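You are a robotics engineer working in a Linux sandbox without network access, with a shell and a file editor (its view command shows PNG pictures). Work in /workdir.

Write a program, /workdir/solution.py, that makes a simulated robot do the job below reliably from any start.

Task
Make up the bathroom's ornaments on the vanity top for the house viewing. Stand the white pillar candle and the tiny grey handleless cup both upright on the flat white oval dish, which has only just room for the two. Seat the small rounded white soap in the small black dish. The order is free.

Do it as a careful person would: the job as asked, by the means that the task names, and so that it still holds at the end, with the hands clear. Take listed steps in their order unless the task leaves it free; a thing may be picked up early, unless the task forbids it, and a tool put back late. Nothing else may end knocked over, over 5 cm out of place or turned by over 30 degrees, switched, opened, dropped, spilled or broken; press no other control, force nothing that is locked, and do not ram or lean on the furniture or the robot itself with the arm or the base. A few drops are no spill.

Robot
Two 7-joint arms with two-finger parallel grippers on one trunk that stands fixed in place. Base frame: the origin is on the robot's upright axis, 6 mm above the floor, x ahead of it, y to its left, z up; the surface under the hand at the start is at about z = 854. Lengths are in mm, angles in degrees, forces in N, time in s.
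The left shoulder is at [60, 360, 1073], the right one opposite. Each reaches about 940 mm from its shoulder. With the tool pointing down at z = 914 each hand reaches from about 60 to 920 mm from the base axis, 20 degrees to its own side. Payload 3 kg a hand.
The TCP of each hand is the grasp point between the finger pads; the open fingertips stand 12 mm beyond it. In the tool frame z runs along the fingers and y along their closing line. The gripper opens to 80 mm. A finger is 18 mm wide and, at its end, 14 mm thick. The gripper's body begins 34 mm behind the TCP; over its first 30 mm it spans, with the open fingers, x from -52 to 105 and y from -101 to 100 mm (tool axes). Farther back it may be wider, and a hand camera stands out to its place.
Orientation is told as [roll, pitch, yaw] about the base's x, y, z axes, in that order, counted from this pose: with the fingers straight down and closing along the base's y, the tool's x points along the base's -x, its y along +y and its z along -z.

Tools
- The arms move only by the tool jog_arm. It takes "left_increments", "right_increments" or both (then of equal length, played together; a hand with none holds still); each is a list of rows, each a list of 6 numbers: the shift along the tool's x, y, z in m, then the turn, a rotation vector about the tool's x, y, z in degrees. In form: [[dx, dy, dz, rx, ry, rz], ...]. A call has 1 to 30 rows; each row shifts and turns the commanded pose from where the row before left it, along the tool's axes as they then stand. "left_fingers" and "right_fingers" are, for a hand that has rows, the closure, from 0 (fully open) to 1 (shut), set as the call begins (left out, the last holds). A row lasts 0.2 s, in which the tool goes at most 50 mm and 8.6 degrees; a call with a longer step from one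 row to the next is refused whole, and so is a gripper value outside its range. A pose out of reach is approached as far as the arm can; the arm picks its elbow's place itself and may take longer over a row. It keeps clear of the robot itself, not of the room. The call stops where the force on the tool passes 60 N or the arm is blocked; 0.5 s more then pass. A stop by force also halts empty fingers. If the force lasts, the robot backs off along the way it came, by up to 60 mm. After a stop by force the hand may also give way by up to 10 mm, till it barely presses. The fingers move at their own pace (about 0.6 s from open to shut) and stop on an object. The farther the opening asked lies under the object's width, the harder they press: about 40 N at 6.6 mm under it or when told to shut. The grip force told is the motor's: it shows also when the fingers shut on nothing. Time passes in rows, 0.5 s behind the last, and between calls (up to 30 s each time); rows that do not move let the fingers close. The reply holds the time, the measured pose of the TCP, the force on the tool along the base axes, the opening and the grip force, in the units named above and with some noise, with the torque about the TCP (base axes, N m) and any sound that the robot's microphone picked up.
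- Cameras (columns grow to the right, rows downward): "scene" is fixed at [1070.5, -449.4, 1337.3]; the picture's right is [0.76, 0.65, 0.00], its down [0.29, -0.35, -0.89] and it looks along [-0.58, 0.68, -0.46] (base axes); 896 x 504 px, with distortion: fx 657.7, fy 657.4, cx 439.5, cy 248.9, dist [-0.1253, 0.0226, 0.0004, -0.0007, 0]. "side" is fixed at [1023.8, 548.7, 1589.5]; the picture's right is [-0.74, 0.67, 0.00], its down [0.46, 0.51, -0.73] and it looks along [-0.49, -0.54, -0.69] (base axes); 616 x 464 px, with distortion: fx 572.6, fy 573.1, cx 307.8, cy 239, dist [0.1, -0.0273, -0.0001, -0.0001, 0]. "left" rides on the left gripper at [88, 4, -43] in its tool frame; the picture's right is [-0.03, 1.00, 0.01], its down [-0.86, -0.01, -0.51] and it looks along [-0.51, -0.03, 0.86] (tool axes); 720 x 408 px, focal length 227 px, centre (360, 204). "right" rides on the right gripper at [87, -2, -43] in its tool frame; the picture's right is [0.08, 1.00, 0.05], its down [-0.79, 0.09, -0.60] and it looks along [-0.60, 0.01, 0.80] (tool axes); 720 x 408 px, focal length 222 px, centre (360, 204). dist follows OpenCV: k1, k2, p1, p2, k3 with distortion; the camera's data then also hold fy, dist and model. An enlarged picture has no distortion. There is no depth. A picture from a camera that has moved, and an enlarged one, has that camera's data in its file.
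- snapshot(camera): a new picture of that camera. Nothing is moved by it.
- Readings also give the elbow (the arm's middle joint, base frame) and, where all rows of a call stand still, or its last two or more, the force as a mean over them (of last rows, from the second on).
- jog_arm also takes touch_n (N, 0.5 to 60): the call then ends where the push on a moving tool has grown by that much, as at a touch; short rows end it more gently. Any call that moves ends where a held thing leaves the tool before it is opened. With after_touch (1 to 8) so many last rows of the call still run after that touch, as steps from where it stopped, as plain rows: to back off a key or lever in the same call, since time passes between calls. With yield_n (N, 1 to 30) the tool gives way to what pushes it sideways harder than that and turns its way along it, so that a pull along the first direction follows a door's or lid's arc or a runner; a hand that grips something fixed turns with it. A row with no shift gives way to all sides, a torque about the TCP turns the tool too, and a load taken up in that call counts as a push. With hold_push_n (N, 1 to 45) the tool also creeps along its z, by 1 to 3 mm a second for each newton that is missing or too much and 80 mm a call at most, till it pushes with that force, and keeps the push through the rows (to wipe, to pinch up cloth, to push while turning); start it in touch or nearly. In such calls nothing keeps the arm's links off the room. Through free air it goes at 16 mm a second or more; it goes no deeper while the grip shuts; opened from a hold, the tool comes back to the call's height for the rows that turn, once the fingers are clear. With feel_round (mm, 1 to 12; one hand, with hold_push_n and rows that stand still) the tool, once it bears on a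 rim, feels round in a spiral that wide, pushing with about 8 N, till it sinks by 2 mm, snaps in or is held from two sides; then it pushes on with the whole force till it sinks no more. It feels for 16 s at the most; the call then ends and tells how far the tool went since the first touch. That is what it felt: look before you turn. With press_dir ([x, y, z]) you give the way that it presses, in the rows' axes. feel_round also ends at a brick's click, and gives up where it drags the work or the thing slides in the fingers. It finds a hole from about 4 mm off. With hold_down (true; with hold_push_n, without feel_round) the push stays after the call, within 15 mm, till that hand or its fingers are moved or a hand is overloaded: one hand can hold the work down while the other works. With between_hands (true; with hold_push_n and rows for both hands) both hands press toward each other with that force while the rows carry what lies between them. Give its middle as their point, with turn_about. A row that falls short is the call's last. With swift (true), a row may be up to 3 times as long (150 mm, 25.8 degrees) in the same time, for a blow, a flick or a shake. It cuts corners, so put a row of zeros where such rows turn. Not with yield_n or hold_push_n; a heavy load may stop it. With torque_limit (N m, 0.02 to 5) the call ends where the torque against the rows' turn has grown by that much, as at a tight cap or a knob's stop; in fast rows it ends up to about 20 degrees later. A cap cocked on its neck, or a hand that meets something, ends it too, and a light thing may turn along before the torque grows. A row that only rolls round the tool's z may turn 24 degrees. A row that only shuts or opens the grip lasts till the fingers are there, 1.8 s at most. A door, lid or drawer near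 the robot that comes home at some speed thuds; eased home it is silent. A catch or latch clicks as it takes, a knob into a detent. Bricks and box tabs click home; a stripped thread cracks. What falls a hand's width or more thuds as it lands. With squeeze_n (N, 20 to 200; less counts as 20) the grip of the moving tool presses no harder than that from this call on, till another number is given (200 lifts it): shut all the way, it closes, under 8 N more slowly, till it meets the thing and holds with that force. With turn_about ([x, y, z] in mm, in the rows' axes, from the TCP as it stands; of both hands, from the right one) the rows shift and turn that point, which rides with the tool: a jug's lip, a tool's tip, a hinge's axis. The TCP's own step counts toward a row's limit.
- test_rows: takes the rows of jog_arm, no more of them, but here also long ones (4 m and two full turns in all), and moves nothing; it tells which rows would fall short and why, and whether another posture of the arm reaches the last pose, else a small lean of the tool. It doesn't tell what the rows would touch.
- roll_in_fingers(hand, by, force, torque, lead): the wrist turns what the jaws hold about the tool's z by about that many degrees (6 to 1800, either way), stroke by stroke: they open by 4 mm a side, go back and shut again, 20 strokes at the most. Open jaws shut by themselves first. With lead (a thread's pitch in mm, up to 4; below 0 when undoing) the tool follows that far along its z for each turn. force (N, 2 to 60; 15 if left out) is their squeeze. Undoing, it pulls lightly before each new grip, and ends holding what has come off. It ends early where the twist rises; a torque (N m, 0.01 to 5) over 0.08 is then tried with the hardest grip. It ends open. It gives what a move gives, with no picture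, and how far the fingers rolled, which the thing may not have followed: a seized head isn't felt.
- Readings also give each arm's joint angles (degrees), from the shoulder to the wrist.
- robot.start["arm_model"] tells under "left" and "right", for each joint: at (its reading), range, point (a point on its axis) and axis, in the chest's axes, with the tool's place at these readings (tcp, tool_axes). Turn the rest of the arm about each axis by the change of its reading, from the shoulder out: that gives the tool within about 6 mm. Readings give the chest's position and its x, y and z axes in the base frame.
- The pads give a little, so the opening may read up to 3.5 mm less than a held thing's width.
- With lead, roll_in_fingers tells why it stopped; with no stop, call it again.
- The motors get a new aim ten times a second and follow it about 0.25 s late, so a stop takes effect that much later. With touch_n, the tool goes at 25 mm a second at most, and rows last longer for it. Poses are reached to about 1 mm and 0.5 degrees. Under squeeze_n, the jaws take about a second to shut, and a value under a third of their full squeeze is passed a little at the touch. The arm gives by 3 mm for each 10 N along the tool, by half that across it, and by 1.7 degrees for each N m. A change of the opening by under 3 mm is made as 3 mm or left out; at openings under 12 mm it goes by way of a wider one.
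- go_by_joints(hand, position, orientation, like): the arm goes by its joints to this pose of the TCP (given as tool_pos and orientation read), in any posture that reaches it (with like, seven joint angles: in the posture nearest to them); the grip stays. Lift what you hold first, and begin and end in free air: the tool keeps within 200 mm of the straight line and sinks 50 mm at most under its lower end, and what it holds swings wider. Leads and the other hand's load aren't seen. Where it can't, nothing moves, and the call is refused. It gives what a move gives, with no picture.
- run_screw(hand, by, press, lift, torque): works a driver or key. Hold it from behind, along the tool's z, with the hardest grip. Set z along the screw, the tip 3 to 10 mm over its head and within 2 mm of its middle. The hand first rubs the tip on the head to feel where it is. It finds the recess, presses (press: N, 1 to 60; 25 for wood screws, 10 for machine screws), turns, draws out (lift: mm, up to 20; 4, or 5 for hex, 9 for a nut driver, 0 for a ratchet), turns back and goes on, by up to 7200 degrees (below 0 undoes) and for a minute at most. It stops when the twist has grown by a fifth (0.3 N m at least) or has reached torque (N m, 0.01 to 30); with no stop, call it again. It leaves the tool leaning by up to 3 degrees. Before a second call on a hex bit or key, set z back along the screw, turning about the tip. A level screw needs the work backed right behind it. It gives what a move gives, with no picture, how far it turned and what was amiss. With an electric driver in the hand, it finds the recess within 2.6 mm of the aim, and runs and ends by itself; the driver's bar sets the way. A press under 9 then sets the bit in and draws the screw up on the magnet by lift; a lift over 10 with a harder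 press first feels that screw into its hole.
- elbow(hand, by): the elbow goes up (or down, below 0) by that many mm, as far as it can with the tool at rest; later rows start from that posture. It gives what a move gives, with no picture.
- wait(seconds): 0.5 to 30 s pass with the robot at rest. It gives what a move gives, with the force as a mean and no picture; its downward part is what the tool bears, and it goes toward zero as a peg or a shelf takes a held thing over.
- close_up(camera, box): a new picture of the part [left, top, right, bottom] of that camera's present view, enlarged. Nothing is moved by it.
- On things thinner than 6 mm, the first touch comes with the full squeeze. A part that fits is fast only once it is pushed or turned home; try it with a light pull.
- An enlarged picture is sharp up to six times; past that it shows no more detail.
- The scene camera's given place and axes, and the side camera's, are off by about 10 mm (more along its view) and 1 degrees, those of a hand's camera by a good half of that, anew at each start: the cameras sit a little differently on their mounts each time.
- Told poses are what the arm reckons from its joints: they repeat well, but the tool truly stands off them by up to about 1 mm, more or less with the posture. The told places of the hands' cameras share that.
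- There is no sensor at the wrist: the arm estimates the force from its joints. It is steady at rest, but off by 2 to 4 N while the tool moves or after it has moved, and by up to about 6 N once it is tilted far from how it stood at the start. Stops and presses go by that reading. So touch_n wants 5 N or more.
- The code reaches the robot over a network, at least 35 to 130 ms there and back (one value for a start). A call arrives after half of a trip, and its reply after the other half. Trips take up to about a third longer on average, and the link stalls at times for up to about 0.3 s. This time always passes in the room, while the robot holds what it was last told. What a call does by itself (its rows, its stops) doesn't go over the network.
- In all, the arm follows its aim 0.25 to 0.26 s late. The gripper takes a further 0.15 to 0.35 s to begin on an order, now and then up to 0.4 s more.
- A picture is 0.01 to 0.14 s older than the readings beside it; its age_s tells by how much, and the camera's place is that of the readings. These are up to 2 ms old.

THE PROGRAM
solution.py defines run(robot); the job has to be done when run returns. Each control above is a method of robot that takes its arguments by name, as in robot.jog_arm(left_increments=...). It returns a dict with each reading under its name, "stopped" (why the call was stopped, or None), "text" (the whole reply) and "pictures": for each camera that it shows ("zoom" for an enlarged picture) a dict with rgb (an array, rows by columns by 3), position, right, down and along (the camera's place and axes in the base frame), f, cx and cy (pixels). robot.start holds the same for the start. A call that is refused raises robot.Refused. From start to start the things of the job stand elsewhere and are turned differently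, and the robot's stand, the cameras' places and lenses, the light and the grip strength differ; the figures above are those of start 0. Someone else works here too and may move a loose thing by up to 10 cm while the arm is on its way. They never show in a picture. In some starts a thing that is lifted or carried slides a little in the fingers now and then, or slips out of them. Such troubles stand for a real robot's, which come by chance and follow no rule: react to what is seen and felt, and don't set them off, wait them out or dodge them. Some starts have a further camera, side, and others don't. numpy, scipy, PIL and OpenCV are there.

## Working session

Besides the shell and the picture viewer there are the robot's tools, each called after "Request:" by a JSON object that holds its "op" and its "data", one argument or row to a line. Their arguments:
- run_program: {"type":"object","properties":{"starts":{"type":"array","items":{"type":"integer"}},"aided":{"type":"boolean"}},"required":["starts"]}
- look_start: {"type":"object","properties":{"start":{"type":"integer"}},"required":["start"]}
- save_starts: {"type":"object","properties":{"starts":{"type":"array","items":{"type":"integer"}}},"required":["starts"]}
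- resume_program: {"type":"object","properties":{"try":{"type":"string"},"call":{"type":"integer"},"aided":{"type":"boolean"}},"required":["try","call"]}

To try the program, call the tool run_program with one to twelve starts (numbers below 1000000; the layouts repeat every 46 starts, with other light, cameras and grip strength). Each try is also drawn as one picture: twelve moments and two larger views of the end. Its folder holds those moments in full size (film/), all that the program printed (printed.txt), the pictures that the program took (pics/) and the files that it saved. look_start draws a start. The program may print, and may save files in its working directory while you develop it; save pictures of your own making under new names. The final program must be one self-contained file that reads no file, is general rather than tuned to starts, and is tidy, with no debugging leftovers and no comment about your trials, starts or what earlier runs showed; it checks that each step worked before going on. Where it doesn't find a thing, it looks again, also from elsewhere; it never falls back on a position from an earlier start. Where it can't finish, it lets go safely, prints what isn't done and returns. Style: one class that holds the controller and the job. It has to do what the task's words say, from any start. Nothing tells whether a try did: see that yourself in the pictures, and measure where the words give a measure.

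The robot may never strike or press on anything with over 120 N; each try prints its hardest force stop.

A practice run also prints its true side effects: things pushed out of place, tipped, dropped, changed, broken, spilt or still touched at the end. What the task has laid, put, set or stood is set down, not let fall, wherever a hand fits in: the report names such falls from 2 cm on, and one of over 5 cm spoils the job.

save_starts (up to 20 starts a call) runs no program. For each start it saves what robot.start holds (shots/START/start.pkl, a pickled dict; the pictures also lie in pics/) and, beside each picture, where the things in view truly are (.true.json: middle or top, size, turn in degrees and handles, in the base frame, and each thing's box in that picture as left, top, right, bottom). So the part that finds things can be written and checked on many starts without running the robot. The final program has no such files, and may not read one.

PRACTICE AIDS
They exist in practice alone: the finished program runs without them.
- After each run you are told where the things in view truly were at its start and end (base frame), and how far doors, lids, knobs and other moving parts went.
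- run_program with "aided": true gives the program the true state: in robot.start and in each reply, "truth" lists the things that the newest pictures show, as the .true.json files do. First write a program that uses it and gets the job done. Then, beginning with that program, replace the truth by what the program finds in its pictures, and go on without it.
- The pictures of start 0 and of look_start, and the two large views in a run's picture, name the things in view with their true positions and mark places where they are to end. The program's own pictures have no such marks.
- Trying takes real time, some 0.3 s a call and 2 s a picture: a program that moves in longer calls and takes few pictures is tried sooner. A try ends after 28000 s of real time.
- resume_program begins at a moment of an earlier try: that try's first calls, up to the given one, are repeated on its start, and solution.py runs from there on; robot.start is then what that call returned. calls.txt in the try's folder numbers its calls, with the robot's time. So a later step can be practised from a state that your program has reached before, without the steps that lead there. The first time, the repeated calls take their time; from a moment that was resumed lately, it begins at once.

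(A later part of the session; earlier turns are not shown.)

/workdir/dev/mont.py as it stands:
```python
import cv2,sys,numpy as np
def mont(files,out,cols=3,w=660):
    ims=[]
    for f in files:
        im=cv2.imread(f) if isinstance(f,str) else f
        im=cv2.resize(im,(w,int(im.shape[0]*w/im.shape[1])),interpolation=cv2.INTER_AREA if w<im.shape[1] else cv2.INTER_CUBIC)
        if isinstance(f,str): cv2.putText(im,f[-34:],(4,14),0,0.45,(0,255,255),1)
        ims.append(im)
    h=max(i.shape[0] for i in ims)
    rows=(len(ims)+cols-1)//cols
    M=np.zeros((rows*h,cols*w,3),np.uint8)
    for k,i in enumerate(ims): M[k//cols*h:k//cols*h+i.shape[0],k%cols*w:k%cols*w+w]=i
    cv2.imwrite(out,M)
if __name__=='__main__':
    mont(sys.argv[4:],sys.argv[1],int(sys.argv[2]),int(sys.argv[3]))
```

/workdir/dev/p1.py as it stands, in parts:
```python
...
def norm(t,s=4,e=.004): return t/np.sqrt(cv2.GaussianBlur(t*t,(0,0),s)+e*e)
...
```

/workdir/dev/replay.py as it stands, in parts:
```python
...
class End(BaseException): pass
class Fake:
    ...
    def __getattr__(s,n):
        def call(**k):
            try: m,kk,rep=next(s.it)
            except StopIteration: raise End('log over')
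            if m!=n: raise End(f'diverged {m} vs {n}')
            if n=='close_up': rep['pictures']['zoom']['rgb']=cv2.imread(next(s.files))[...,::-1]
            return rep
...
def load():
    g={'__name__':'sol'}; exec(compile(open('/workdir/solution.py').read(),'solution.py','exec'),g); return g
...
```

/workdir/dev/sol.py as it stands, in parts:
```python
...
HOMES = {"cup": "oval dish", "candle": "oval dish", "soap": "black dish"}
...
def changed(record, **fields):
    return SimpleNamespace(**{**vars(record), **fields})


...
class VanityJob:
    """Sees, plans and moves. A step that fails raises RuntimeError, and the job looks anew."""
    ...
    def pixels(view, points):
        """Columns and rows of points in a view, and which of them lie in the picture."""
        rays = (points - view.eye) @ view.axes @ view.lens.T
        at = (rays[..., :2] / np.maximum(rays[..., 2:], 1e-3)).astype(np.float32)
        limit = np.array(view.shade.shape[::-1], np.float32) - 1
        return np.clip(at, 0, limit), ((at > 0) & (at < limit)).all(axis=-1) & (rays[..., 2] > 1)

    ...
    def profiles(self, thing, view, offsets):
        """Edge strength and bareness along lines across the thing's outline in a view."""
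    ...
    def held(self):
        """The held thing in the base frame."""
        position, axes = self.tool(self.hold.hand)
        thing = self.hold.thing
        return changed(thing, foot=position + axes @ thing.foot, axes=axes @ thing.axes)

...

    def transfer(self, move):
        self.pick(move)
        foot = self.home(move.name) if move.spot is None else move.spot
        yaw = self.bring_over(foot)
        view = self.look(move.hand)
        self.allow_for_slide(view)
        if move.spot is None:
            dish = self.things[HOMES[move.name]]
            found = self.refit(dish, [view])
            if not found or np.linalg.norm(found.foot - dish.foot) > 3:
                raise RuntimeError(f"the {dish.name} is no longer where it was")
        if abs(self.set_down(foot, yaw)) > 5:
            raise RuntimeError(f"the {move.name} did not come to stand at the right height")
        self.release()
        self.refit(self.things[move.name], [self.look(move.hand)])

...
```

Request:
{"op": "run_program", "data": {
  "starts": [0,1,4,6,7,8],
  "aided": true
}}

```text
start 0: the program ran to its end; ended at 351 s after 529 calls; force stops 0; side effects: none; picture: runs/007_start0/film.png
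truly, at the start (base frame, mm): pillar candle middle [702.0, -87.0, 893.0], turned -113.0 degrees; oval candle dish middle [630.0, 276.0, 860.0], turned 25.0 degrees; votive cup middle [838.0, 6.0, 880.0], turned 7.0 degrees; guest soap middle [772.0, 258.0, 873.0], turned 97.0 degrees; guest soap dish top [627.0, -100.0, 858.0], turned 110.0 degrees; lid middle [618.0, 24.0, 984.0], turned -90.0 degrees; medicine bottle middle [618.0, 24.0, 922.0], turned -90.0 degrees; small soap dish middle [627.0, -100.0, 860.0], turned 110.0 degrees; measuring jug middle [884.0, 478.0, 927.0], turned -108.0 degrees; sponge middle [857.0, 614.0, 871.0]; wide-tooth comb middle [907.0, -109.0, 857.0], turned -86.0 degrees
truly, at the end (base frame, mm): pillar candle middle [610.0, 266.0, 897.0], turned -118.0 degrees; oval candle dish middle [630.0, 276.0, 860.0], turned 25.0 degrees; votive cup middle [657.0, 289.0, 884.0], turned 8.0 degrees; guest soap middle [626.0, -102.0, 877.0], turned 42.0 degrees; guest soap dish top [627.0, -100.0, 858.0], turned 110.0 degrees
truly, parts that move: hair dryer switch slides from 0 (shut) to 18 (open) mm: -0 at the start, -0 to -0 on the way, -0 at the end; top right vanity drawer slides from 0 (shut) to 615 (open) mm: 0 at the start, 0 to 0 on the way, 0 at the end; top left vanity drawer slides from 0 (shut) to 615 (open) mm: 0 at the start, 0 to 0 on the way, 0 at the end; second left vanity drawer slides from 0 (shut) to 615 (open) mm: 0 at the start, 0 to 0 on the way, 0 at the end; second right vanity drawer slides from 0 (shut) to 615 (open) mm: 0 at the start, 0 to 0 on the way, 0 at the end
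Looking again: the fingers missed the candle.

start 1: the program ran to its end; ended at 339 s after 520 calls; force stops 0; side effects: none; picture: runs/007_start1/film.png
truly, at the start (base frame, mm): pillar candle middle [763.0, 293.0, 908.0], turned -74.0 degrees; oval candle dish middle [691.0, 155.0, 875.0], turned -36.0 degrees; votive cup middle [700.0, 21.0, 895.0], turned 77.0 degrees; guest soap middle [808.0, -189.0, 888.0], turned 50.0 degrees; guest soap dish top [803.0, -84.0, 873.0], turned 79.0 degrees; body lotion pump bottle pump middle [648.0, -114.0, 1068.0], slid to -0.0 (shut 0.0, open 13.0); body lotion pump bottle middle [640.0, -120.0, 958.0], turned -141.0 degrees; small soap dish middle [803.0, -84.0, 875.0], turned 79.0 degrees; measuring jug middle [927.0, 434.0, 942.0], turned -46.0 degrees
truly, at the end (base frame, mm): pillar candle middle [709.0, 142.0, 912.0], turned -76.0 degrees; oval candle dish middle [692.0, 155.0, 875.0], turned -36.0 degrees; votive cup middle [667.0, 173.0, 899.0], turned 81.0 degrees; guest soap middle [803.0, -84.0, 892.0], turned 56.0 degrees; guest soap dish top [802.0, -84.0, 873.0], turned 79.0 degrees; body lotion pump bottle pump middle [648.0, -114.0, 1068.0], slid to -0.0 (shut 0.0, open 13.0)
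truly, parts that move: body lotion pump bottle pump slides from 0 (shut) to 13 (open) mm: -0 at the start, -0 to -0 on the way, -0 at the end; hair dryer switch slides from 0 (shut) to 18 (open) mm: -0 at the start, -0 to -0 on the way, -0 at the end; top left vanity drawer slides from 0 (shut) to 615 (open) mm: 0 at the start, 0 to 0 on the way, 0 at the end; spray bottle trigger turns from 0 (shut) to 20 (open) degrees: -0 at the start, -0 to -0 on the way, -0 at the end; second left vanity drawer slides from 0 (shut) to 615 (open) mm: 0 at the start, 0 to 0 on the way, 0 at the end; top right vanity drawer slides from 0 (shut) to 615 (open) mm: 0 at the start, 0 to 0 on the way, 0 at the end; fan switch turns from -7 (shut) to 7 (open) degrees: -7 at the start, -7 to -7 on the way, -7 at the end; second right vanity drawer slides from 0 (shut) to 615 (open) mm: 0 at the start, 0 to 0 on the way, 0 at the end
Looking again: the fingers missed the cup.

start 4: the program ran to its end; ended at 728 s after 1129 calls; force stops 0; side effects: candle is still touched; picture: runs/007_start4/film.png
truly, at the start (base frame, mm): pillar candle middle [647.0, -16.0, 901.0], turned 75.0 degrees; oval candle dish middle [733.0, 119.0, 868.0], turned 29.0 degrees; votive cup middle [587.0, 150.0, 888.0], turned -22.0 degrees; guest soap middle [771.0, -108.0, 881.0], turned -137.0 degrees; guest soap dish top [687.0, -83.0, 866.0], turned -168.0 degrees; shampoo cap middle [673.0, -262.0, 1073.0], turned -133.0 degrees; lid middle [720.0, 370.0, 953.0], turned -100.0 degrees; pill bottle middle [720.0, 370.0, 910.0], turned -100.0 degrees; shampoo bottle middle [673.0, -262.0, 970.0], turned -133.0 degrees; small soap dish middle [687.0, -83.0, 868.0], turned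 -168.0 degrees
truly, at the end (base frame, mm): pillar candle middle [401.0, 440.0, 1161.0], turned -66.0 degrees; oval candle dish middle [733.0, 119.0, 868.0], turned 29.0 degrees; votive cup middle [759.0, 134.0, 892.0], turned -20.0 degrees; guest soap middle [689.0, -77.0, 885.0], turned 131.0 degrees; guest soap dish top [687.0, -83.0, 866.0], turned -168.0 degrees; fan switch middle [276.0, -722.0, 1195.0], turned to -7.0 degrees (shut -7.0, open 7.0); shampoo cap middle [673.0, -262.0, 1073.0], turned -133.0 degrees; shampoo bottle middle [673.0, -262.0, 970.0], turned -133.0 degrees; lid middle [720.0, 370.0, 953.0], turned -100.0 degrees; pill bottle middle [720.0, 370.0, 910.0], turned -100.0 degrees
truly, parts that move: fan switch turns from -7 (shut) to 7 (open) degrees: -7 at the start, -7 to -7 on the way, -7 at the end; hair dryer switch slides from 0 (shut) to 18 (open) mm: -0 at the start, -0 to -0 on the way, -0 at the end; top left vanity drawer slides from 0 (shut) to 615 (open) mm: 0 at the start, 0 to 0 on the way, 0 at the end; second left vanity drawer slides from 0 (shut) to 615 (open) mm: 0 at the start, 0 to 0 on the way, 0 at the end; right vanity cupboard door turns from 0 (shut) to 94 (open) degrees: 0 at the start, 0 to 0 on the way, 0 at the end; top right vanity drawer slides from 0 (shut) to 615 (open) mm: 0 at the start, 0 to 0 on the way, 0 at the end
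Looking again: the oval dish is no longer where it was.
no room to set the candle down
Looking again: no clear way for the right hand.
the candle slipped out of the fingers
Looking again: the oval dish is no longer where it was.
no room to set the candle down

start 6: the program ran to its end; ended at 749 s after 1184 calls; force stops 0; side effects: candle tipped; votive tipped; candle was dropped, not set down; guest soap was dropped, not set down; picture: runs/007_start6/film.png
truly, at the start (base frame, mm): pillar candle middle [657.0, -7.0, 904.0], turned 175.0 degrees; oval candle dish middle [717.0, 122.0, 871.0], turned -168.0 degrees; votive cup middle [763.0, -342.0, 891.0], turned 163.0 degrees; guest soap middle [819.0, 320.0, 884.0], turned 39.0 degrees; guest soap dish top [791.0, -57.0, 869.0], turned 25.0 degrees; lid middle [617.0, -355.0, 956.0], turned 131.0 degrees; pill bottle middle [617.0, -355.0, 913.0], turned 131.0 degrees; small soap dish middle [791.0, -57.0, 871.0], turned 25.0 degrees; measuring jug middle [904.0, 426.0, 938.0], turned -83.0 degrees
truly, at the end (base frame, mm): pillar candle middle [642.0, 299.0, 890.0], turned 32.0 degrees; oval candle dish middle [714.0, 104.0, 871.0], turned -153.0 degrees; votive cup middle [701.0, 94.0, 889.0], turned -103.0 degrees; guest soap middle [825.0, 485.0, 886.0], turned 53.0 degrees; guest soap dish top [791.0, -57.0, 869.0], turned 25.0 degrees; lid middle [617.0, -355.0, 956.0], turned 131.0 degrees; pill bottle middle [617.0, -355.0, 913.0], turned 131.0 degrees
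truly, parts that move: hair dryer switch slides from 0 (shut) to 18 (open) mm: -0 at the start, -0 to -0 on the way, -0 at the end; top right vanity drawer slides from 0 (shut) to 615 (open) mm: 0 at the start, 0 to 0 on the way, 0 at the end; second right vanity drawer slides from 0 (shut) to 615 (open) mm: 0 at the start, 0 to 0 on the way, 0 at the end; top left vanity drawer slides from 0 (shut) to 615 (open) mm: 0 at the start, 0 to 0 on the way, 0 at the end; second left vanity drawer slides from 0 (shut) to 615 (open) mm: 0 at the start, 0 to 0 on the way, 0 at the end
Looking again: the oval dish is no longer where it was.
no room to set the candle down
Looking again: no clear way for the left hand.
Looking again: no room to set the soap down.
Looking again: no room to set the soap down.
Looking again: no room to set the soap down.
no room to set the soap down
Looking again: the oval dish is no longer where it was.
no room to set the candle down
Looking again: the candle slipped out of the fingers.
Looking again: no clear way to the candle or the soap.

start 7: the program ran to its end; ended at 288 s after 392 calls; force stops 0; side effects: none; picture: runs/007_start7/film.png
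truly, at the start (base frame, mm): pillar candle middle [883.0, -61.0, 901.0], turned 76.0 degrees; oval candle dish middle [638.0, 98.0, 869.0], turned -8.0 degrees; votive cup middle [641.0, 326.0, 889.0], turned 109.0 degrees; guest soap middle [733.0, -128.0, 882.0], turned 125.0 degrees; guest soap dish top [850.0, 28.0, 867.0], turned 100.0 degrees; junior shampoo bottle flip lid middle [737.0, 448.0, 1063.0], turned to -0.0 degrees (shut 0.0, open 150.0); junior shampoo bottle middle [737.0, 448.0, 960.0], turned 135.0 degrees; measuring jug middle [926.0, 539.0, 935.0], turned -29.0 degrees
truly, at the end (base frame, mm): pillar candle middle [659.0, 95.0, 905.0], turned 73.0 degrees; oval candle dish middle [638.0, 97.0, 869.0], turned -8.0 degrees; votive cup middle [609.0, 102.0, 893.0], turned 110.0 degrees; guest soap middle [852.0, 28.0, 886.0], turned 120.0 degrees; guest soap dish top [851.0, 27.0, 867.0], turned 100.0 degrees; fan switch middle [297.0, -699.0, 1196.0], turned to -7.0 degrees (shut -7.0, open 7.0); junior shampoo bottle flip lid middle [737.0, 448.0, 1063.0], turned to -0.0 degrees (shut 0.0, open 150.0); junior shampoo bottle middle [737.0, 448.0, 960.0], turned 135.0 degrees
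truly, parts that move: junior shampoo bottle flip lid turns from 0 (shut) to 150 (open) degrees: -0 at the start, -0 to -0 on the way, -0 at the end; hair dryer switch slides from 0 (shut) to 18 (open) mm: -0 at the start, -0 to -0 on the way, -0 at the end; top left vanity drawer slides from 0 (shut) to 615 (open) mm: 0 at the start, 0 to 0 on the way, 0 at the end; top right vanity drawer slides from 0 (shut) to 615 (open) mm: 0 at the start, 0 to 0 on the way, 0 at the end; second left vanity drawer slides from 0 (shut) to 615 (open) mm: 0 at the start, 0 to 0 on the way, 0 at the end; second right vanity drawer slides from 0 (shut) to 615 (open) mm: 0 at the start, 0 to 0 on the way, 0 at the end; fan switch turns from -7 (shut) to 7 (open) degrees: -7 at the start, -7 to -7 on the way, -7 at the end

start 8: the program ran to its end; ended at 614 s after 998 calls; force stops 0; side effects: candle tipped; candle on the floor; candle was dropped, not set down; picture: runs/007_start8/film.png
truly, at the start (base frame, mm): pillar candle middle [804.0, -185.0, 904.0], turned 90.0 degrees; oval candle dish middle [615.0, 21.0, 871.0], turned -92.0 degrees; votive cup middle [746.0, -244.0, 892.0], turned -14.0 degrees; guest soap middle [625.0, 312.0, 885.0], turned -31.0 degrees; guest soap dish top [635.0, -208.0, 870.0], turned 46.0 degrees; small soap dish middle [635.0, -208.0, 871.0], turned 46.0 degrees; hair dryer middle [928.0, -417.0, 896.0], turned 87.0 degrees; box of gauze pads middle [678.0, 479.0, 918.0], turned -88.0 degrees; measuring jug middle [907.0, 381.0, 938.0], turned -25.0 degrees; wide-tooth comb middle [924.0, -159.0, 868.0], turned -44.0 degrees; hair dryer switch middle [945.0, -462.0, 913.0], slid to -0.0 (shut 0.0, open 18.0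); face cloth middle [975.0, 121.0, 869.0], its own corners [[1116.0, -32.0, 869.0], [1127.0, 250.0, 870.0], [843.0, 267.0, 869.0], [831.0, -15.0, 870.0]], 100% lying open
truly, at the end (base frame, mm): pillar candle middle [402.0, -79.0, 31.0], turned 3.0 degrees; oval candle dish middle [615.0, 21.0, 871.0], turned -92.0 degrees; votive cup middle [613.0, -9.0, 896.0], turned -16.0 degrees; guest soap middle [636.0, -210.0, 889.0], turned -46.0 degrees; guest soap dish top [634.0, -208.0, 870.0], turned 46.0 degrees; fan switch middle [182.0, -753.0, 1199.0], turned to -7.0 degrees (shut -7.0, open 7.0); box of gauze pads middle [678.0, 479.0, 918.0], turned -88.0 degrees
truly, parts that move: hair dryer switch slides from 0 (shut) to 18 (open) mm: -0 at the start, -0 to -0 on the way, -0 at the end; top left vanity drawer slides from 0 (shut) to 615 (open) mm: 0 at the start, 0 to 0 on the way, 0 at the end; second left vanity drawer slides from 0 (shut) to 615 (open) mm: 0 at the start, 0 to 0 on the way, 0 at the end; fan switch turns from -7 (shut) to 7 (open) degrees: -7 at the start, -7 to -7 on the way, -7 at the end
Looking again: the oval dish is no longer where it was.
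no room to set the candle down
Looking again: the candle slipped out of the fingers.
```

```bash
cd /workdir; cat > dev/tr.sh <<'E'
#!/bin/bash
# context before the first N troubles
f=runs/$1/dev.txt; echo "== $1"; grep -v "^note\|  reg" $f | grep -m${3:-1} -B${2:-8} "TROUBLE" | sed 's/ F \[[^]]*\]//; s/ sc [0-9.,]*//' | cut -c1-170
E
chmod +x dev/tr.sh; dev/tr.sh 007_start0 7; dev/tr.sh 007_start1 7; dev/tr.sh 007_start4 11; dev/tr.sh 007_start6 11;  dev/tr.sh 007_start8 11; grep "T MOVED" runs/007_start[0147]/dev.txt | cut -c1-150
```

```text
== 007_start0
  fit1 candle mid [700.9 -87.4 889.4] yaw 0 lean 1.0 e0.75 o0.84 i0.00 moved [-0.2  0.  -1.1]  ERR [-1.1 -0.4 -3.6] tilt 0
   #134 80.3 l n2 [700.9, -87.7, 960.9] [0.0, 9.8, 164.3] gap 74.1 0.0  
     T MOVED 134 pillar candle [702.0, -87.0, 893.0] -> [715.0, -149.0, 893.0] tilt 0
   #135 83.1 l n11 [701.4, -88.1, 916.9] [0.0, 9.8, 163.8] gap 74.1 0.0  
     T MOVED 135 pillar candle [715.0, -149.0, 893.0] -> [717.0, -159.0, 893.0] tilt 0
   #136 86.8 l n5 [701.3, -88.1, 916.4] [0.1, 9.9, 163.7] gap 0.0 22.8  
   #137 88.4 l n5 [701.3, -88.1, 916.4] [0.1, 9.9, 163.7] gap 12.0 0.0  
TROUBLE the fingers missed the candle
== 007_start1
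  fit1 cup mid [700.2  21.  894.4] yaw 2 lean 0.7 e0.73 o0.94 i0.00 moved [ 0.5 -0.4 -0.5]  ERR [ 0.2  0.  -0.6] tilt 0
   #132 83.8 l n2 [699.9, 21.4, 958.2] [0.2, 0.2, -87.7] gap 65.0 0.0  
     T MOVED 132 votive cup [700.0, 21.0, 895.0] -> [713.0, -48.0, 895.0] tilt 0
   #133 86.8 l n12 [699.6, 21.5, 912.7] [-0.2, -0.2, -88.2] gap 65.0 0.1  
     T MOVED 133 votive cup [713.0, -48.0, 895.0] -> [717.0, -72.0, 895.0] tilt 0
   #134 88.4 l n5 [699.7, 21.5, 912.8] [-0.2, -0.2, -88.2] gap 22.8 0.1  
   #135 90.0 l n5 [699.7, 21.6, 912.8] [-0.2, -0.2, -88.2] gap 34.8 0.1  
TROUBLE the fingers missed the cup
== 007_start4
   #182 132.5 l n12 [645.7, -15.8, 924.1] [0.0, 0.1, 32.5] gap 74.5 0.1  
   #183 135.3 l n5 [645.8, -15.9, 924.4] [0.0, 0.1, 32.5] gap 49.1 25.9  
  fit1 candle mid [646.1 -15.7 901.4] yaw 2 lean 1.8 e0.75 o0.73 i0.00 moved [-0.2 -0.2  2.7]  ERR [0.1 0.3 0.4] tilt 0
  INHAND candle foot [ 0.7  0.  58.8] mid [-0.4  0.  23. ] ry -1.7 belief foot [-0.7  0.  61.5]
   #193 138.8 l n6 [646.6, -15.0, 949.7] [0.0, 0.1, 32.5] gap 49.1 26.6  
     T held pillar candle [-0.4 -0.2 23.7] tilt 0 z [888.0, 964.0] belief [-0.7  0.  25.7]
   #194 143.4 l n19 [713.3, 107.9, 963.0] [-0.1, 0.1, 29.8] gap 49.1 26.5  
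     T held pillar candle [-0.7 -0.2 24. ] tilt 0 z [901.0, 978.0] belief [-0.7  0.  25.7]
  fit1 candle mid [713.2 107.8 940.5] yaw -0 lean 2.6 e0.78 o0.66 i0.00 moved [-0.7 -0.4  3.2]  ERR [-0.8 -0.2  1.5] tilt 0
  INHAND candle foot [ 1.7  0.  58.3] mid [ 0.1  0.  22.5] ry -2.5 belief foot [-0.7  0.  61.5]
  fit1 oval dish mid [733.4 118.8 868.2] yaw 28 lean 0.0 e0.45 o0.84 i0.00 moved [ 0.3 -0.6  0. ]  ERR [ 0.4 -0.2  0.2] tilt 0
TROUBLE the oval dish is no longer where it was
== 007_start6
  fit1 candle mid [656.6  -6.1 898.3] yaw 4 lean 1.4 e0.72 o0.79 i0.00 moved [ 0.4  0.1 -2.3]  ERR [-0.4 -0.1 -5.7] tilt 0
  INHAND candle foot [-0.8 -0.1 63.5] mid [ 0.1  0.  28.2] ry 1.4 belief foot [ 0.4 -0.1 61.2]
   #196 139.8 l n6 [655.7, -5.9, 951.1] [0.1, 0.0, 19.2] gap 49.6 28.4  
     T held pillar candle [-0.3 -0.2 23.1] tilt 0 z [890.0, 966.0] belief [ 0.4 -0.  26. ]
   #197 146.6 l n30 [739.6, 126.4, 964.8] [-0.3, -0.1, 19.9] gap 49.6 28.7  
     T held pillar candle [-0.2 -0.4 22.8] tilt 0 z [903.0, 980.0] belief [ 0.4 -0.  26. ]
   #198 147.3 l n1 [738.9, 126.8, 965.2] [0.2, 0.2, 19.9] gap 49.6 28.9  
     T held pillar candle [-0.2  0.1 23.2] tilt 0 z [904.0, 981.0] belief [ 0.4 -0.  26. ]
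  fit1 candle mid [738.8 126.9 934.6] yaw 5 lean 2.2 e0.76 o0.61 i0.00 moved [ 0.5  0.2 -4.7]  ERR [-0.2 -0.1 -8.4] tilt 0
  INHAND candle foot [-1.5 -0.1 65.9] mid [-0.1 -0.  30.6] ry 2.4 belief foot [ 0.4 -0.1 61.2]
  fit1 oval dish mid [719.5 125.5 870.6] yaw 6 lean 0.0 e0.32 o0.82 i0.00 moved [2.4 3.6 0. ]  ERR [ 1.5  3.5 -0.4] tilt 0
TROUBLE the oval dish is no longer where it was
== 007_start8
  fit1 candle mid [ 803.  -184.5  900.4] yaw 0 lean 0.6 e0.70 o0.60 i0.00 moved [-0.  -0.2  0.2]  ERR [ 0.   0.5 -3.6] tilt 0
  INHAND candle foot [ 0.9 -0.1 58.9] mid [ 0.4 -0.  24.8] ry -0.8 belief foot [ 0.3 -0.1 59.1]
   #194 138.3 r n6 [804.6, -184.7, 949.9] [-0.2, 0.1, 75.7] gap 49.5 25.9  
     T held pillar candle [ 1.4  0.3 20.9] tilt 0 z [891.0, 968.0] belief [ 0.2 -0.  24.9]
   #195 145.2 r n30 [615.9, 44.3, 995.4] [0.3, -0.2, 79.9] gap 49.1 28.9  
     T held pillar candle [ 0.4 -0.3 25.4] tilt 0 z [932.0, 1009.0] belief [ 0.2 -0.  24.9]
   #196 147.2 r n7 [616.2, 43.8, 963.6] [-0.3, -0.4, 79.9] gap 49.1 29.0  
     T held pillar candle [ 1.   0.2 25.6] tilt 0 z [900.0, 977.0] belief [ 0.2 -0.  24.9]
  fit1 candle mid [616.3  43.4 937.5] yaw 5 lean 1.2 e0.72 o0.67 i0.00 moved [-0.  -0.3 -1.2]  ERR [ 0.3  0.4 -0.5] tilt 0
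  INHAND candle foot [ 1.4 -0.1 60.3] mid [ 0.5 -0.  26.1] ry -1.5 belief foot [ 0.3 -0.1 59.1]
  fit1 oval dish mid [618.9  20.4 871.4] yaw 80 lean 0.0 e0.57 o0.89 i0.05 moved [ 4.2 -0.7  0. ]  ERR [ 3.9 -0.6  0.4] tilt 0
TROUBLE the oval dish is no longer where it was
runs/007_start0/dev.txt:     T MOVED 134 pillar candle [702.0, -87.0, 893.0] -> [715.0, -149.0, 893.0] tilt 0
runs/007_start0/dev.txt:     T MOVED 135 pillar candle [715.0, -149.0, 893.0] -> [717.0, -159.0, 893.0] tilt 0
runs/007_start0/dev.txt:     T MOVED 399 guest soap [627.0, -100.0, 879.0] -> [626.0, -102.0, 877.0] tilt 0
runs/007_start1/dev.txt:     T MOVED 132 votive cup [700.0, 21.0, 895.0] -> [713.0, -48.0, 895.0] tilt 0
runs/007_start1/dev.txt:     T MOVED 133 votive cup [713.0, -48.0, 895.0] -> [717.0, -72.0, 895.0] tilt 0
runs/007_start1/dev.txt:     T MOVED 390 guest soap [803.0, -85.0, 893.0] -> [803.0, -84.0, 892.0] tilt 0
runs/007_start4/dev.txt:     T MOVED 462 pillar candle [642.0, 508.0, 887.0] -> [644.0, 506.0, 887.0] tilt 90
runs/007_start4/dev.txt:     T MOVED 642 guest soap [686.0, -79.0, 887.0] -> [689.0, -77.0, 885.0] tilt 0
runs/007_start4/dev.txt:     T MOVED 654 pillar candle [408.0, 440.0, 1169.0] -> [527.0, 91.0, 1168.0] tilt 59
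runs/007_start4/dev.txt:     T MOVED 667 pillar candle [527.0, 91.0, 1168.0] -> [527.0, 270.0, 1169.0] tilt 69
runs/007_start4/dev.txt:     T MOVED 680 pillar candle [527.0, 270.0, 1169.0] -> [527.0, 449.0, 1168.0] tilt 59
runs/007_start4/dev.txt:     T MOVED 693 pillar candle [527.0, 449.0, 1168.0] -> [660.0, 423.0, 1168.0] tilt 59
runs/007_start4/dev.txt:     T MOVED 706 pillar candle [660.0, 423.0, 1168.0] -> [696.0, 289.0, 1167.0] tilt 54
runs/007_start4/dev.txt:     T MOVED 719 pillar candle [696.0, 289.0, 1167.0] -> [643.0, 126.0, 1168.0] tilt 59
runs/007_start4/dev.txt:     T MOVED 732 pillar candle [643.0, 126.0, 1168.0] -> [762.0, 93.0, 1166.0] tilt 38
runs/007_start4/dev.txt:     T MOVED 733 pillar candle [762.0, 93.0, 1166.0] -> [787.0, 90.0, 1165.0] tilt 34
runs/007_start4/dev.txt:     T MOVED 746 pillar candle [787.0, 90.0, 1166.0] -> [785.0, 270.0, 1166.0] tilt 47
runs/007_start4/dev.txt:     T MOVED 759 pillar candle [785.0, 270.0, 1166.0] -> [796.0, 449.0, 1166.0] tilt 39
runs/007_start4/dev.txt:     T MOVED 772 pillar candle [796.0, 450.0, 1166.0] -> [527.0, 90.0, 1168.0] tilt 58
runs/007_start4/dev.txt:     T MOVED 786 pillar candle [527.0, 89.0, 1168.0] -> [527.0, 271.0, 1169.0] tilt 68
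runs/007_start4/dev.txt:     T MOVED 799 pillar candle [527.0, 271.0, 1169.0] -> [527.0, 450.0, 1167.0] tilt 58
runs/007_start4/dev.txt:     T MOVED 812 pillar candle [527.0, 450.0, 1167.0] -> [660.0, 424.0, 1167.0] tilt 57
runs/007_start4/dev.txt:     T MOVED 825 pillar candle [660.0, 424.0, 1167.0] -> [695.0, 289.0, 1166.0] tilt 49
runs/007_start4/dev.txt:     T MOVED 838 pillar candle [695.0, 289.0, 1166.0] -> [643.0, 125.0, 1165.0] tilt 54
runs/007_start4/dev.txt:     T MOVED 851 pillar candle [643.0, 125.0, 1165.0] -> [762.0, 93.0, 1166.0] tilt 33
runs/007_start4/dev.txt:     T MOVED 852 pillar candle [762.0, 93.0, 1166.0] -> [788.0, 90.0, 1165.0] tilt 29
runs/007_start4/dev.txt:     T MOVED 865 pillar candle [788.0, 90.0, 1165.0] -> [786.0, 271.0, 1165.0] tilt 41
runs/007_start4/dev.txt:     T MOVED 878 pillar candle [786.0, 271.0, 1165.0] -> [798.0, 449.0, 1164.0] tilt 29
runs/007_start4/dev.txt:     T MOVED 891 pillar candle [798.0, 450.0, 1164.0] -> [525.0, 90.0, 1166.0] tilt 49
runs/007_start4/dev.txt:     T MOVED 905 pillar candle [526.0, 90.0, 1165.0] -> [527.0, 270.0, 1167.0] tilt 59
runs/007_start4/dev.txt:     T MOVED 918 pillar candle [527.0, 270.0, 1166.0] -> [525.0, 450.0, 1164.0] tilt 45
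runs/007_start4/dev.txt:     T MOVED 931 pillar candle [525.0, 450.0, 1165.0] -> [660.0, 425.0, 1165.0] tilt 45
runs/007_start4/dev.txt:     T MOVED 944 pillar candle [660.0, 425.0, 1165.0] -> [693.0, 290.0, 1164.0] tilt 40
runs/007_start4/dev.txt:     T MOVED 957 pillar candle [693.0, 290.0, 1164.0] -> [643.0, 124.0, 1164.0] tilt 45
runs/007_start4/dev.txt:     T MOVED 970 pillar candle [643.0, 124.0, 1164.0] -> [765.0, 95.0, 1163.0] tilt 24
runs/007_start4/dev.txt:     T MOVED 971 pillar candle [765.0, 95.0, 1163.0] -> [790.0, 90.0, 1163.0] tilt 20
runs/007_start4/dev.txt:     T MOVED 984 pillar candle [790.0, 90.0, 1163.0] -> [788.0, 270.0, 1164.0] tilt 33
runs/007_start4/dev.txt:     T MOVED 997 pillar candle [788.0, 270.0, 1164.0] -> [798.0, 449.0, 1164.0] tilt 25
runs/007_start4/dev.txt:     T MOVED 1010 pillar candle [799.0, 449.0, 1164.0] -> [526.0, 90.0, 1164.0] tilt 42
runs/007_start4/dev.txt:     T MOVED 1011 pillar candle [526.0, 90.0, 1164.0] -> [524.0, 90.0, 1164.0] tilt 42
runs/007_start4/dev.txt:     T MOVED 1024 pillar candle [524.0, 90.0, 1164.0] -> [528.0, 269.0, 1165.0] tilt 52
runs/007_start4/dev.txt:     T MOVED 1037 pillar candle [528.0, 269.0, 1165.0] -> [523.0, 450.0, 1162.0] tilt 35
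runs/007_start4/dev.txt:     T MOVED 1050 pillar candle [523.0, 450.0, 1162.0] -> [660.0, 428.0, 1161.0] tilt 30
runs/007_start4/dev.txt:     T MOVED 1063 pillar candle [660.0, 428.0, 1161.0] -> [691.0, 290.0, 1161.0] tilt 24
runs/007_start4/dev.txt:     T MOVED 1076 pillar candle [691.0, 290.0, 1161.0] -> [640.0, 122.0, 1162.0] tilt 29
runs/007_start4/dev.txt:     T MOVED 1089 pillar candle [640.0, 122.0, 1162.0] -> [768.0, 98.0, 1162.0] tilt 6
runs/007_start4/dev.txt:     T MOVED 1090 pillar candle [768.0, 98.0, 1162.0] -> [795.0, 90.0, 1161.0] tilt 2
runs/007_start4/dev.txt:     T MOVED 1103 pillar candle [795.0, 90.0, 1161.0] -> [792.0, 270.0, 1162.0] tilt 15
runs/007_start4/dev.txt:     T MOVED 1116 pillar candle [792.0, 270.0, 1162.0] -> [804.0, 450.0, 1161.0] tilt 7
runs/007_start4/dev.txt:     T MOVED 1129 pillar candle [804.0, 450.0, 1161.0] -> [401.0, 440.0, 1161.0] tilt 26
```

```bash
cd /workdir; cat > dev/lk.py <<'E'
"""lk.py out run:call ... : stitch the 9-tile look that follows jog call number `call`"""
import sys,pickle,glob,os,cv2,numpy as np
sys.path.insert(0,'/workdir/dev')
from mont import mont
def look(run,call):
    s,log=pickle.load(open(f'/workdir/runs/{run}/calls.pkl','rb'))
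    files=sorted(glob.glob(f'/workdir/runs/{run}/pics/*_zoom.png'),key=lambda f:int(os.path.basename(f).split('_')[0]))
    k=sum(e[0]=='close_up' for e in log[:call]); im=np.zeros((1224,2160,3),np.uint8)
    for e in log[call:call+9]:
        if e[0]!='close_up': break
        l,t=e[1]['box'][:2]; im[3*t:3*t+408,3*l:3*l+720]=cv2.imread(files[k]); k+=1
    return im
if __name__=='__main__':
    mont([look(a.split(':')[0],int(a.split(':')[1])) for a in sys.argv[2:]],sys.argv[1],2,720)
E
grep -v "^note\|  reg" runs/007_start7/dev.txt | grep -B3 "INHAND" | grep "#\|INHAND" | cut -c1-90; python3 dev/lk.py dev/m1.jpg 007_start6:198 007_start8:196 007_start4:194 007_start4:183
```

```text
   #135 95.3 l n11 [641.2, 326.0, 907.7] [0.2, -0.3, 29.0] F [-0.5, -0.8, 0.5] gap 65.1 0.
   #136 96.9 l n5 [641.6, 326.5, 907.7] [-0.1, -0.1, 29.0] F [0.0, -0.7, 0.5] gap 41.2 29.
  INHAND cup foot [ 0.3  0.  45.2] mid [ 0.8 -0.  19.4] ry 1.2 belief foot [ 0.6  0.  44.6
   #147 106.6 l n27 [609.7, 102.2, 946.3] [0.0, -0.1, 30.1] F [-0.2, -0.3, -0.8] gap 41.2 
  INHAND cup foot [-0.8  0.  44.3] mid [ 0.2  0.  18.5] ry 2.3 belief foot [ 0.6  0.  44.6
   #185 141.0 r n11 [882.5, -60.8, 925.3] [0.0, 30.0, -167.0] F [0.9, 0.0, 1.8] gap 75.0 0
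   #186 144.0 r n5 [882.5, -60.8, 925.4] [0.1, 30.1, -166.9] F [1.4, 0.5, 4.4] gap 49.8 26
  INHAND candle foot [-31.2  -0.1  52.7] mid [-11.9   0.   22.3] ry 32.4 belief foot [-31.
   #198 155.0 r n1 [659.5, 95.2, 965.0] [-0.1, 29.9, -170.2] F [0.3, -0.3, -1.0] gap 49.8 
  INHAND candle foot [-31.4  -0.1  53.3] mid [-12.5   0.   22.8] ry 31.8 belief foot [-31.
   #236 191.8 l n12 [733.2, -128.1, 887.3] [0.1, 30.1, -165.0] F [1.0, 2.7, -0.5] gap 75.2
   #237 193.4 l n5 [732.7, -128.8, 886.5] [-0.4, 29.9, -165.3] F [2.3, 1.7, -0.5] gap 47.5
  INHAND soap foot [-11.4   0.1  24.8] mid [-2.3  0.   9. ] ry 29.9 belief foot [-11.2   0
   #249 205.1 l n5 [848.9, 27.8, 925.0] [0.2, 29.4, -169.9] F [1.9, 0.7, -1.0] gap 47.2 27
  INHAND soap foot [-12.1   0.1  21.5] mid [-3.  -0.   5.7] ry 29.9 belief foot [-11.2   0
```

View /workdir/dev/m1.jpg

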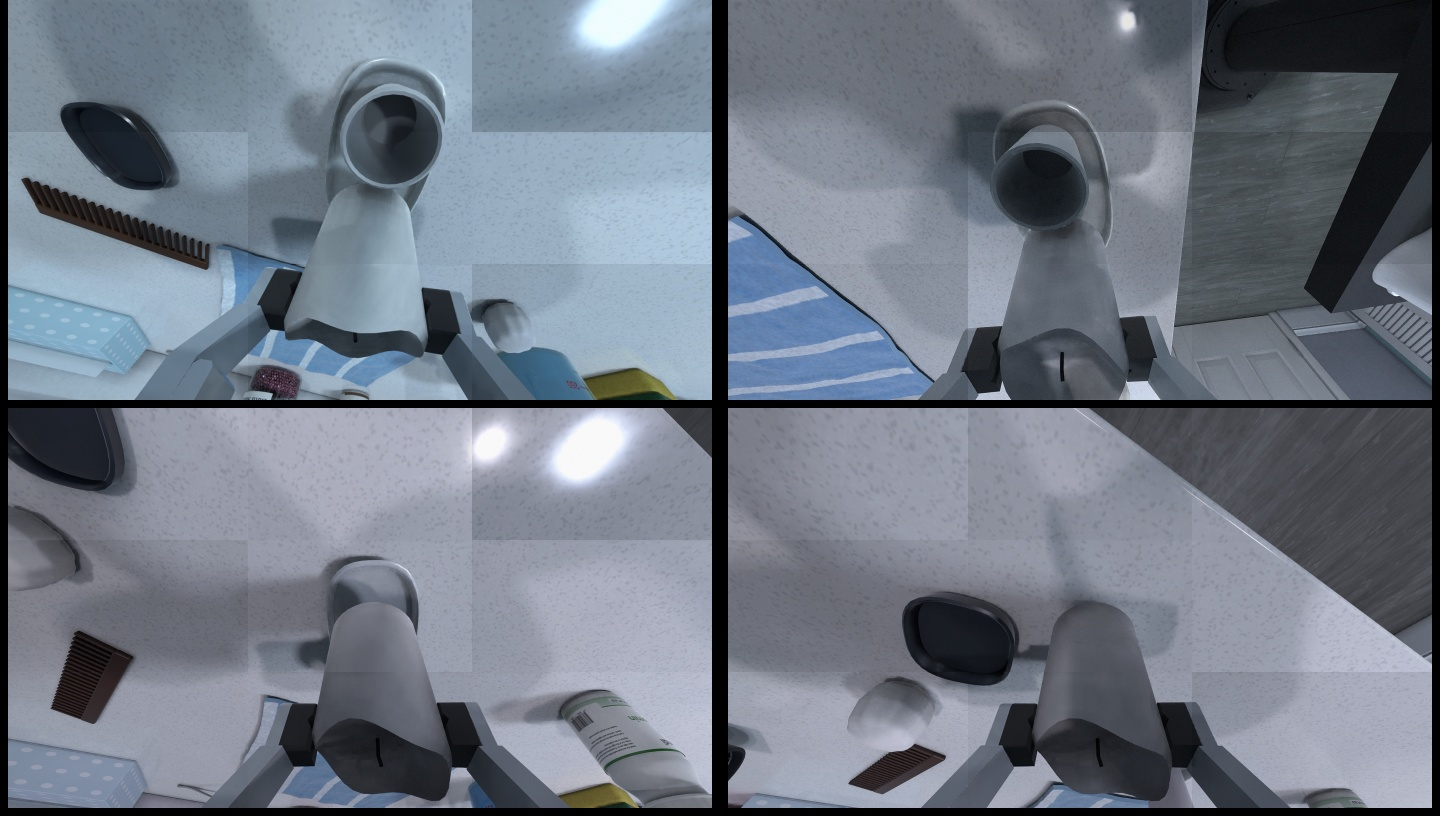

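```bash
cd /workdir; cat > dev/grab.py <<'E'
"""Replay runs with their own solution.py and store every look (view + state) in /workdir/looks"""
import sys,os,pickle,numpy as np
sys.path.insert(0,'/workdir/dev')
from replay import Fake,End
os.makedirs('/workdir/looks',exist_ok=True)
runs=[os.path.abspath(r) for r in sys.argv[1:]]
os.makedirs(f'/tmp/rp{os.getpid()}',exist_ok=True); os.chdir(f'/tmp/rp{os.getpid()}')
for run in runs:
    g={'__name__':'sol'}; exec(compile(open(run+'/solution.py').read(),'solution.py','exec'),g)
    D=g['_Dev']; old=D.look; count=[0]
    def look(s,hand,*a):
        v=old(s,hand,*a); kind=sys._getframe(1).f_code.co_name
        w=g['changed'](v,shade=v.shade.astype(np.float16))
        pickle.dump(dict(view=w,kind=kind,things=s.things,hold=s.hold,top=s.top,readings=s.readings,truth=s.robot.truth,weight=s.pattern[0][1].astype(np.float16)),open(f'/workdir/looks/{os.path.basename(run)}_{len(s.robot.log)-9:04d}.pkl','wb'))
        count[0]+=1
        if count[0]>=16: raise End('enough')
        return v
    D.look=look
    try: g['run'](Fake(run))
    except End as e: print(run,e)
    print(run,count)
E
(python3 dev/grab.py runs/007_start{0,1,4} runs/006_start{3,5} & python3 dev/grab.py runs/007_start{6,7,8} runs/006_start2; wait); ls looks | wc -l
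```

```text
Looking again: the fingers missed the candle.
/workdir/runs/007_start0 [13]
Looking again: the fingers missed the cup.
/workdir/runs/007_start1 [13]
Looking again: the oval dish is no longer where it was.
no room to set the candle down
Looking again: no clear way for the right hand.
the candle slipped out of the fingers
Looking again: the oval dish is no longer where it was.
no room to set the candle down
/workdir/runs/007_start4 [14]
/workdir/runs/006_start3 [9]
/workdir/runs/006_start5 [9]
97bash:  2432 Killed                     python3 dev/grab.py runs/007_start{6,7,8} runs/006_start2
```

```bash
cd /workdir; ls looks | cut -d_ -f1,2 | uniq -c; python3 - <<'E'
import subprocess,resource
subprocess.run('python3 dev/grab.py runs/006_start2',shell=True)
print(resource.getrusage(resource.RUSAGE_CHILDREN).ru_maxrss/1e3,'MB')
E
free -m
```

```text
      9 006_start3
      9 006_start5
     13 007_start0
     13 007_start1
     14 007_start4
     16 007_start6
     12 007_start7
     11 007_start8
Looking again: the cup slipped out of the fingers.
Looking again: the soap slipped out of the fingers.
Looking again: the soap slipped out of the fingers.
/workdir/runs/006_start2 [9]
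1181.832 MB
               total        used        free      shared  buff/cache   available
Mem:            3983         349        3283          13         578        3634
Swap:              0           0           0
```

```bash
cd /workdir; sed -i "s/if n=='close_up': rep\['pictures'\]\['zoom'\]\['rgb'\]=cv2.imread(next(s.files))\[...,::-1\]/if n=='close_up': rep=dict(rep,pictures={'zoom':dict(rep['pictures']['zoom'],rgb=cv2.imread(next(s.files))[...,::-1])})/" dev/replay.py
cat > dev/lks.py <<'E'
import pickle,glob,os,numpy as np,sys
np.set_printoptions(suppress=True,linewidth=200,precision=2)
exec(compile(open('/workdir/dev/sol.py').read(),'sol.py','exec'))
N={'oval dish':'oval candle dish','black dish':'small soap dish','candle':'pillar candle','cup':'votive cup','soap':'guest soap'}
def looks(pat='*'):
    for f in sorted(glob.glob(f'/workdir/looks/{pat}.pkl')):
        try: d=pickle.load(open(f,'rb'))
        except Exception: continue
        j=VanityJob.__new__(VanityJob); j.things=d['things']; j.hold=d['hold']; j.top=d['top']; j.readings=d['readings']
        v=d['view']; v.shade=v.shade.astype(np.float32)
        yield os.path.basename(f)[:-4],j,v,d
E
cat > dev/x1.py <<'E'
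from lks import *
def edge(j,t,v):
    offsets=np.arange(-8,8.1,.25)
    p=j.profiles(t,v,offsets)
    lines=p.points[:,None]+offsets[:,None]*p.normals[:,None]
    at,_=j.pixels(v,lines); sh=cv2.remap(v.shade,at,None,1)
    out=[]
    for sg in (1,2.5):
        s=np.abs(ndimage.gaussian_filter(sh,(sg,1.4),(0,1),mode=('wrap','nearest')))*4
        e=(s/(s+.05))[p.usable][:,np.abs(offsets)<=1.5].max(1); out.append(e.mean())
    b=p.bare[p.on_top]
    return np.array(out+[b[:,offsets>5].max(1).mean() if len(b) else 0,p.usable.sum()])
rng=np.random.default_rng(0)
for n,j,v,d in looks():
    if d['kind']=='transfer' and j.hold:
        dish=j.things[HOMES[j.hold.thing.name]]
        if np.linalg.norm((dish.foot-j.held().foot)[:2])>50: continue
        F=[]
        for k in range(30):
            a=rng.uniform(0,6.28); r=rng.uniform(15,100)
            f=edge(j,changed(dish,foot=dish.foot+(r*np.cos(a),r*np.sin(a),0)),v)
            if f[3]>20: F.append(f)
        F=np.array(F)
        print(n,j.hold.thing.name,edge(j,dish,v),'false',np.median(F,0)[:3],F.max(0)[:2])
E
cd dev; python3 x1.py 2>&1 | grep -v Warn
```

```text
  e=(s/(s+.05))[p.usable][:,np.abs(offsets)<=1.5].max(1); out.append(e.mean())
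  ret = ret.dtype.type(ret / rcount)
006_start2_0138 candle [ 0.79  0.79  1.   90.  ] false [0.38 0.3  0.77] [0.59 0.53]
006_start2_0314 cup [ 0.76  0.76  0.78 90.  ] false [0.38 0.31 0.68] [0.55 0.51]
006_start3_0137 cup [ 0.84  0.83  0.92 96.  ] false [0.35 0.29 0.74] [0.53 0.55]
006_start3_0175 candle [ 0.8  0.8  1.  81. ] false [0.36 0.28 0.84] [0.52 0.44]
006_start3_0215 soap [ 0.94  0.94  0.9  83.  ] false [0.39 0.35 0.76] [0.72 0.74]
006_start5_0137 cup [ 0.87  0.86  0.93 87.  ] false [0.39 0.34 0.74] [0.54 0.51]
006_start5_0176 candle [ 0.86  0.85  0.78 76.  ] false [0.41 0.36 0.73] [0.61 0.59]
006_start5_0217 soap [  0.87   0.86   0.6  102.  ] false [0.47 0.44 0.4 ] [0.62 0.59]
007_start0_0285 cup [  0.68   0.65   0.94 111.  ] false [0.38 0.31 0.55] [0.53 0.46]
007_start0_0336 candle [ 0.84  0.84  0.86 81.  ] false [0.4  0.35 0.73] [0.59 0.56]
007_start0_0387 soap [ 0.93  0.91  0.86 84.  ] false [0.47 0.43 0.74] [0.61 0.63]
007_start1_0282 cup [  0.73   0.73   0.63 101.  ] false [0.36 0.29 0.44] [0.55 0.48]
007_start1_0329 candle [ 0.77  0.77  1.   75.  ] false [0.31 0.25 0.9 ] [0.46 0.38]
007_start1_0378 soap [ 0.94  0.95  0.94 67.  ] false [0.35 0.33 0.75] [0.54 0.5 ]
007_start4_0147 cup [  0.76   0.76   0.99 101.  ] false [0.33 0.25 0.65] [0.46 0.41]
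007_start4_0194 candle [ 0.86  0.85  0.97 71.  ] false [0.34 0.28 0.83] [0.52 0.45]
007_start4_0475 candle [0.87 0.83 0.67 6.  ] false [0.35 0.33 0.82] [0.71 0.71]
007_start4_0630 soap [ 0.95  0.94  0.98 84.  ] false [0.41 0.37 0.71] [0.57 0.52]
007_start6_0148 cup [ 0.84  0.83  0.85 91.  ] false [0.37 0.32 0.79] [0.43 0.42]
007_start6_0198 candle [ 0.77  0.76  0.99 78.  ] false [0.35 0.28 0.9 ] [0.67 0.64]
007_start7_0147 cup [ 0.81  0.81  0.95 92.  ] false [0.36 0.3  0.57] [0.44 0.38]
007_start7_0198 candle [ 0.85  0.85  0.85 59.  ] false [0.42 0.38 0.55] [0.65 0.66]
007_start7_0249 soap [ 0.93  0.92  0.99 74.  ] false [0.48 0.44 0.72] [0.75 0.79]
007_start8_0148 cup [  0.81   0.82   0.99 100.  ] false [0.4  0.33 0.69] [0.52 0.47]
007_start8_0196 candle [ 0.84  0.84  1.   76.  ] false [0.41 0.33 0.89] [0.55 0.51]
007_start8_0380 soap [  0.93   0.92   0.85 120.  ] false [0.42 0.36 0.58] [0.64 0.61]
```

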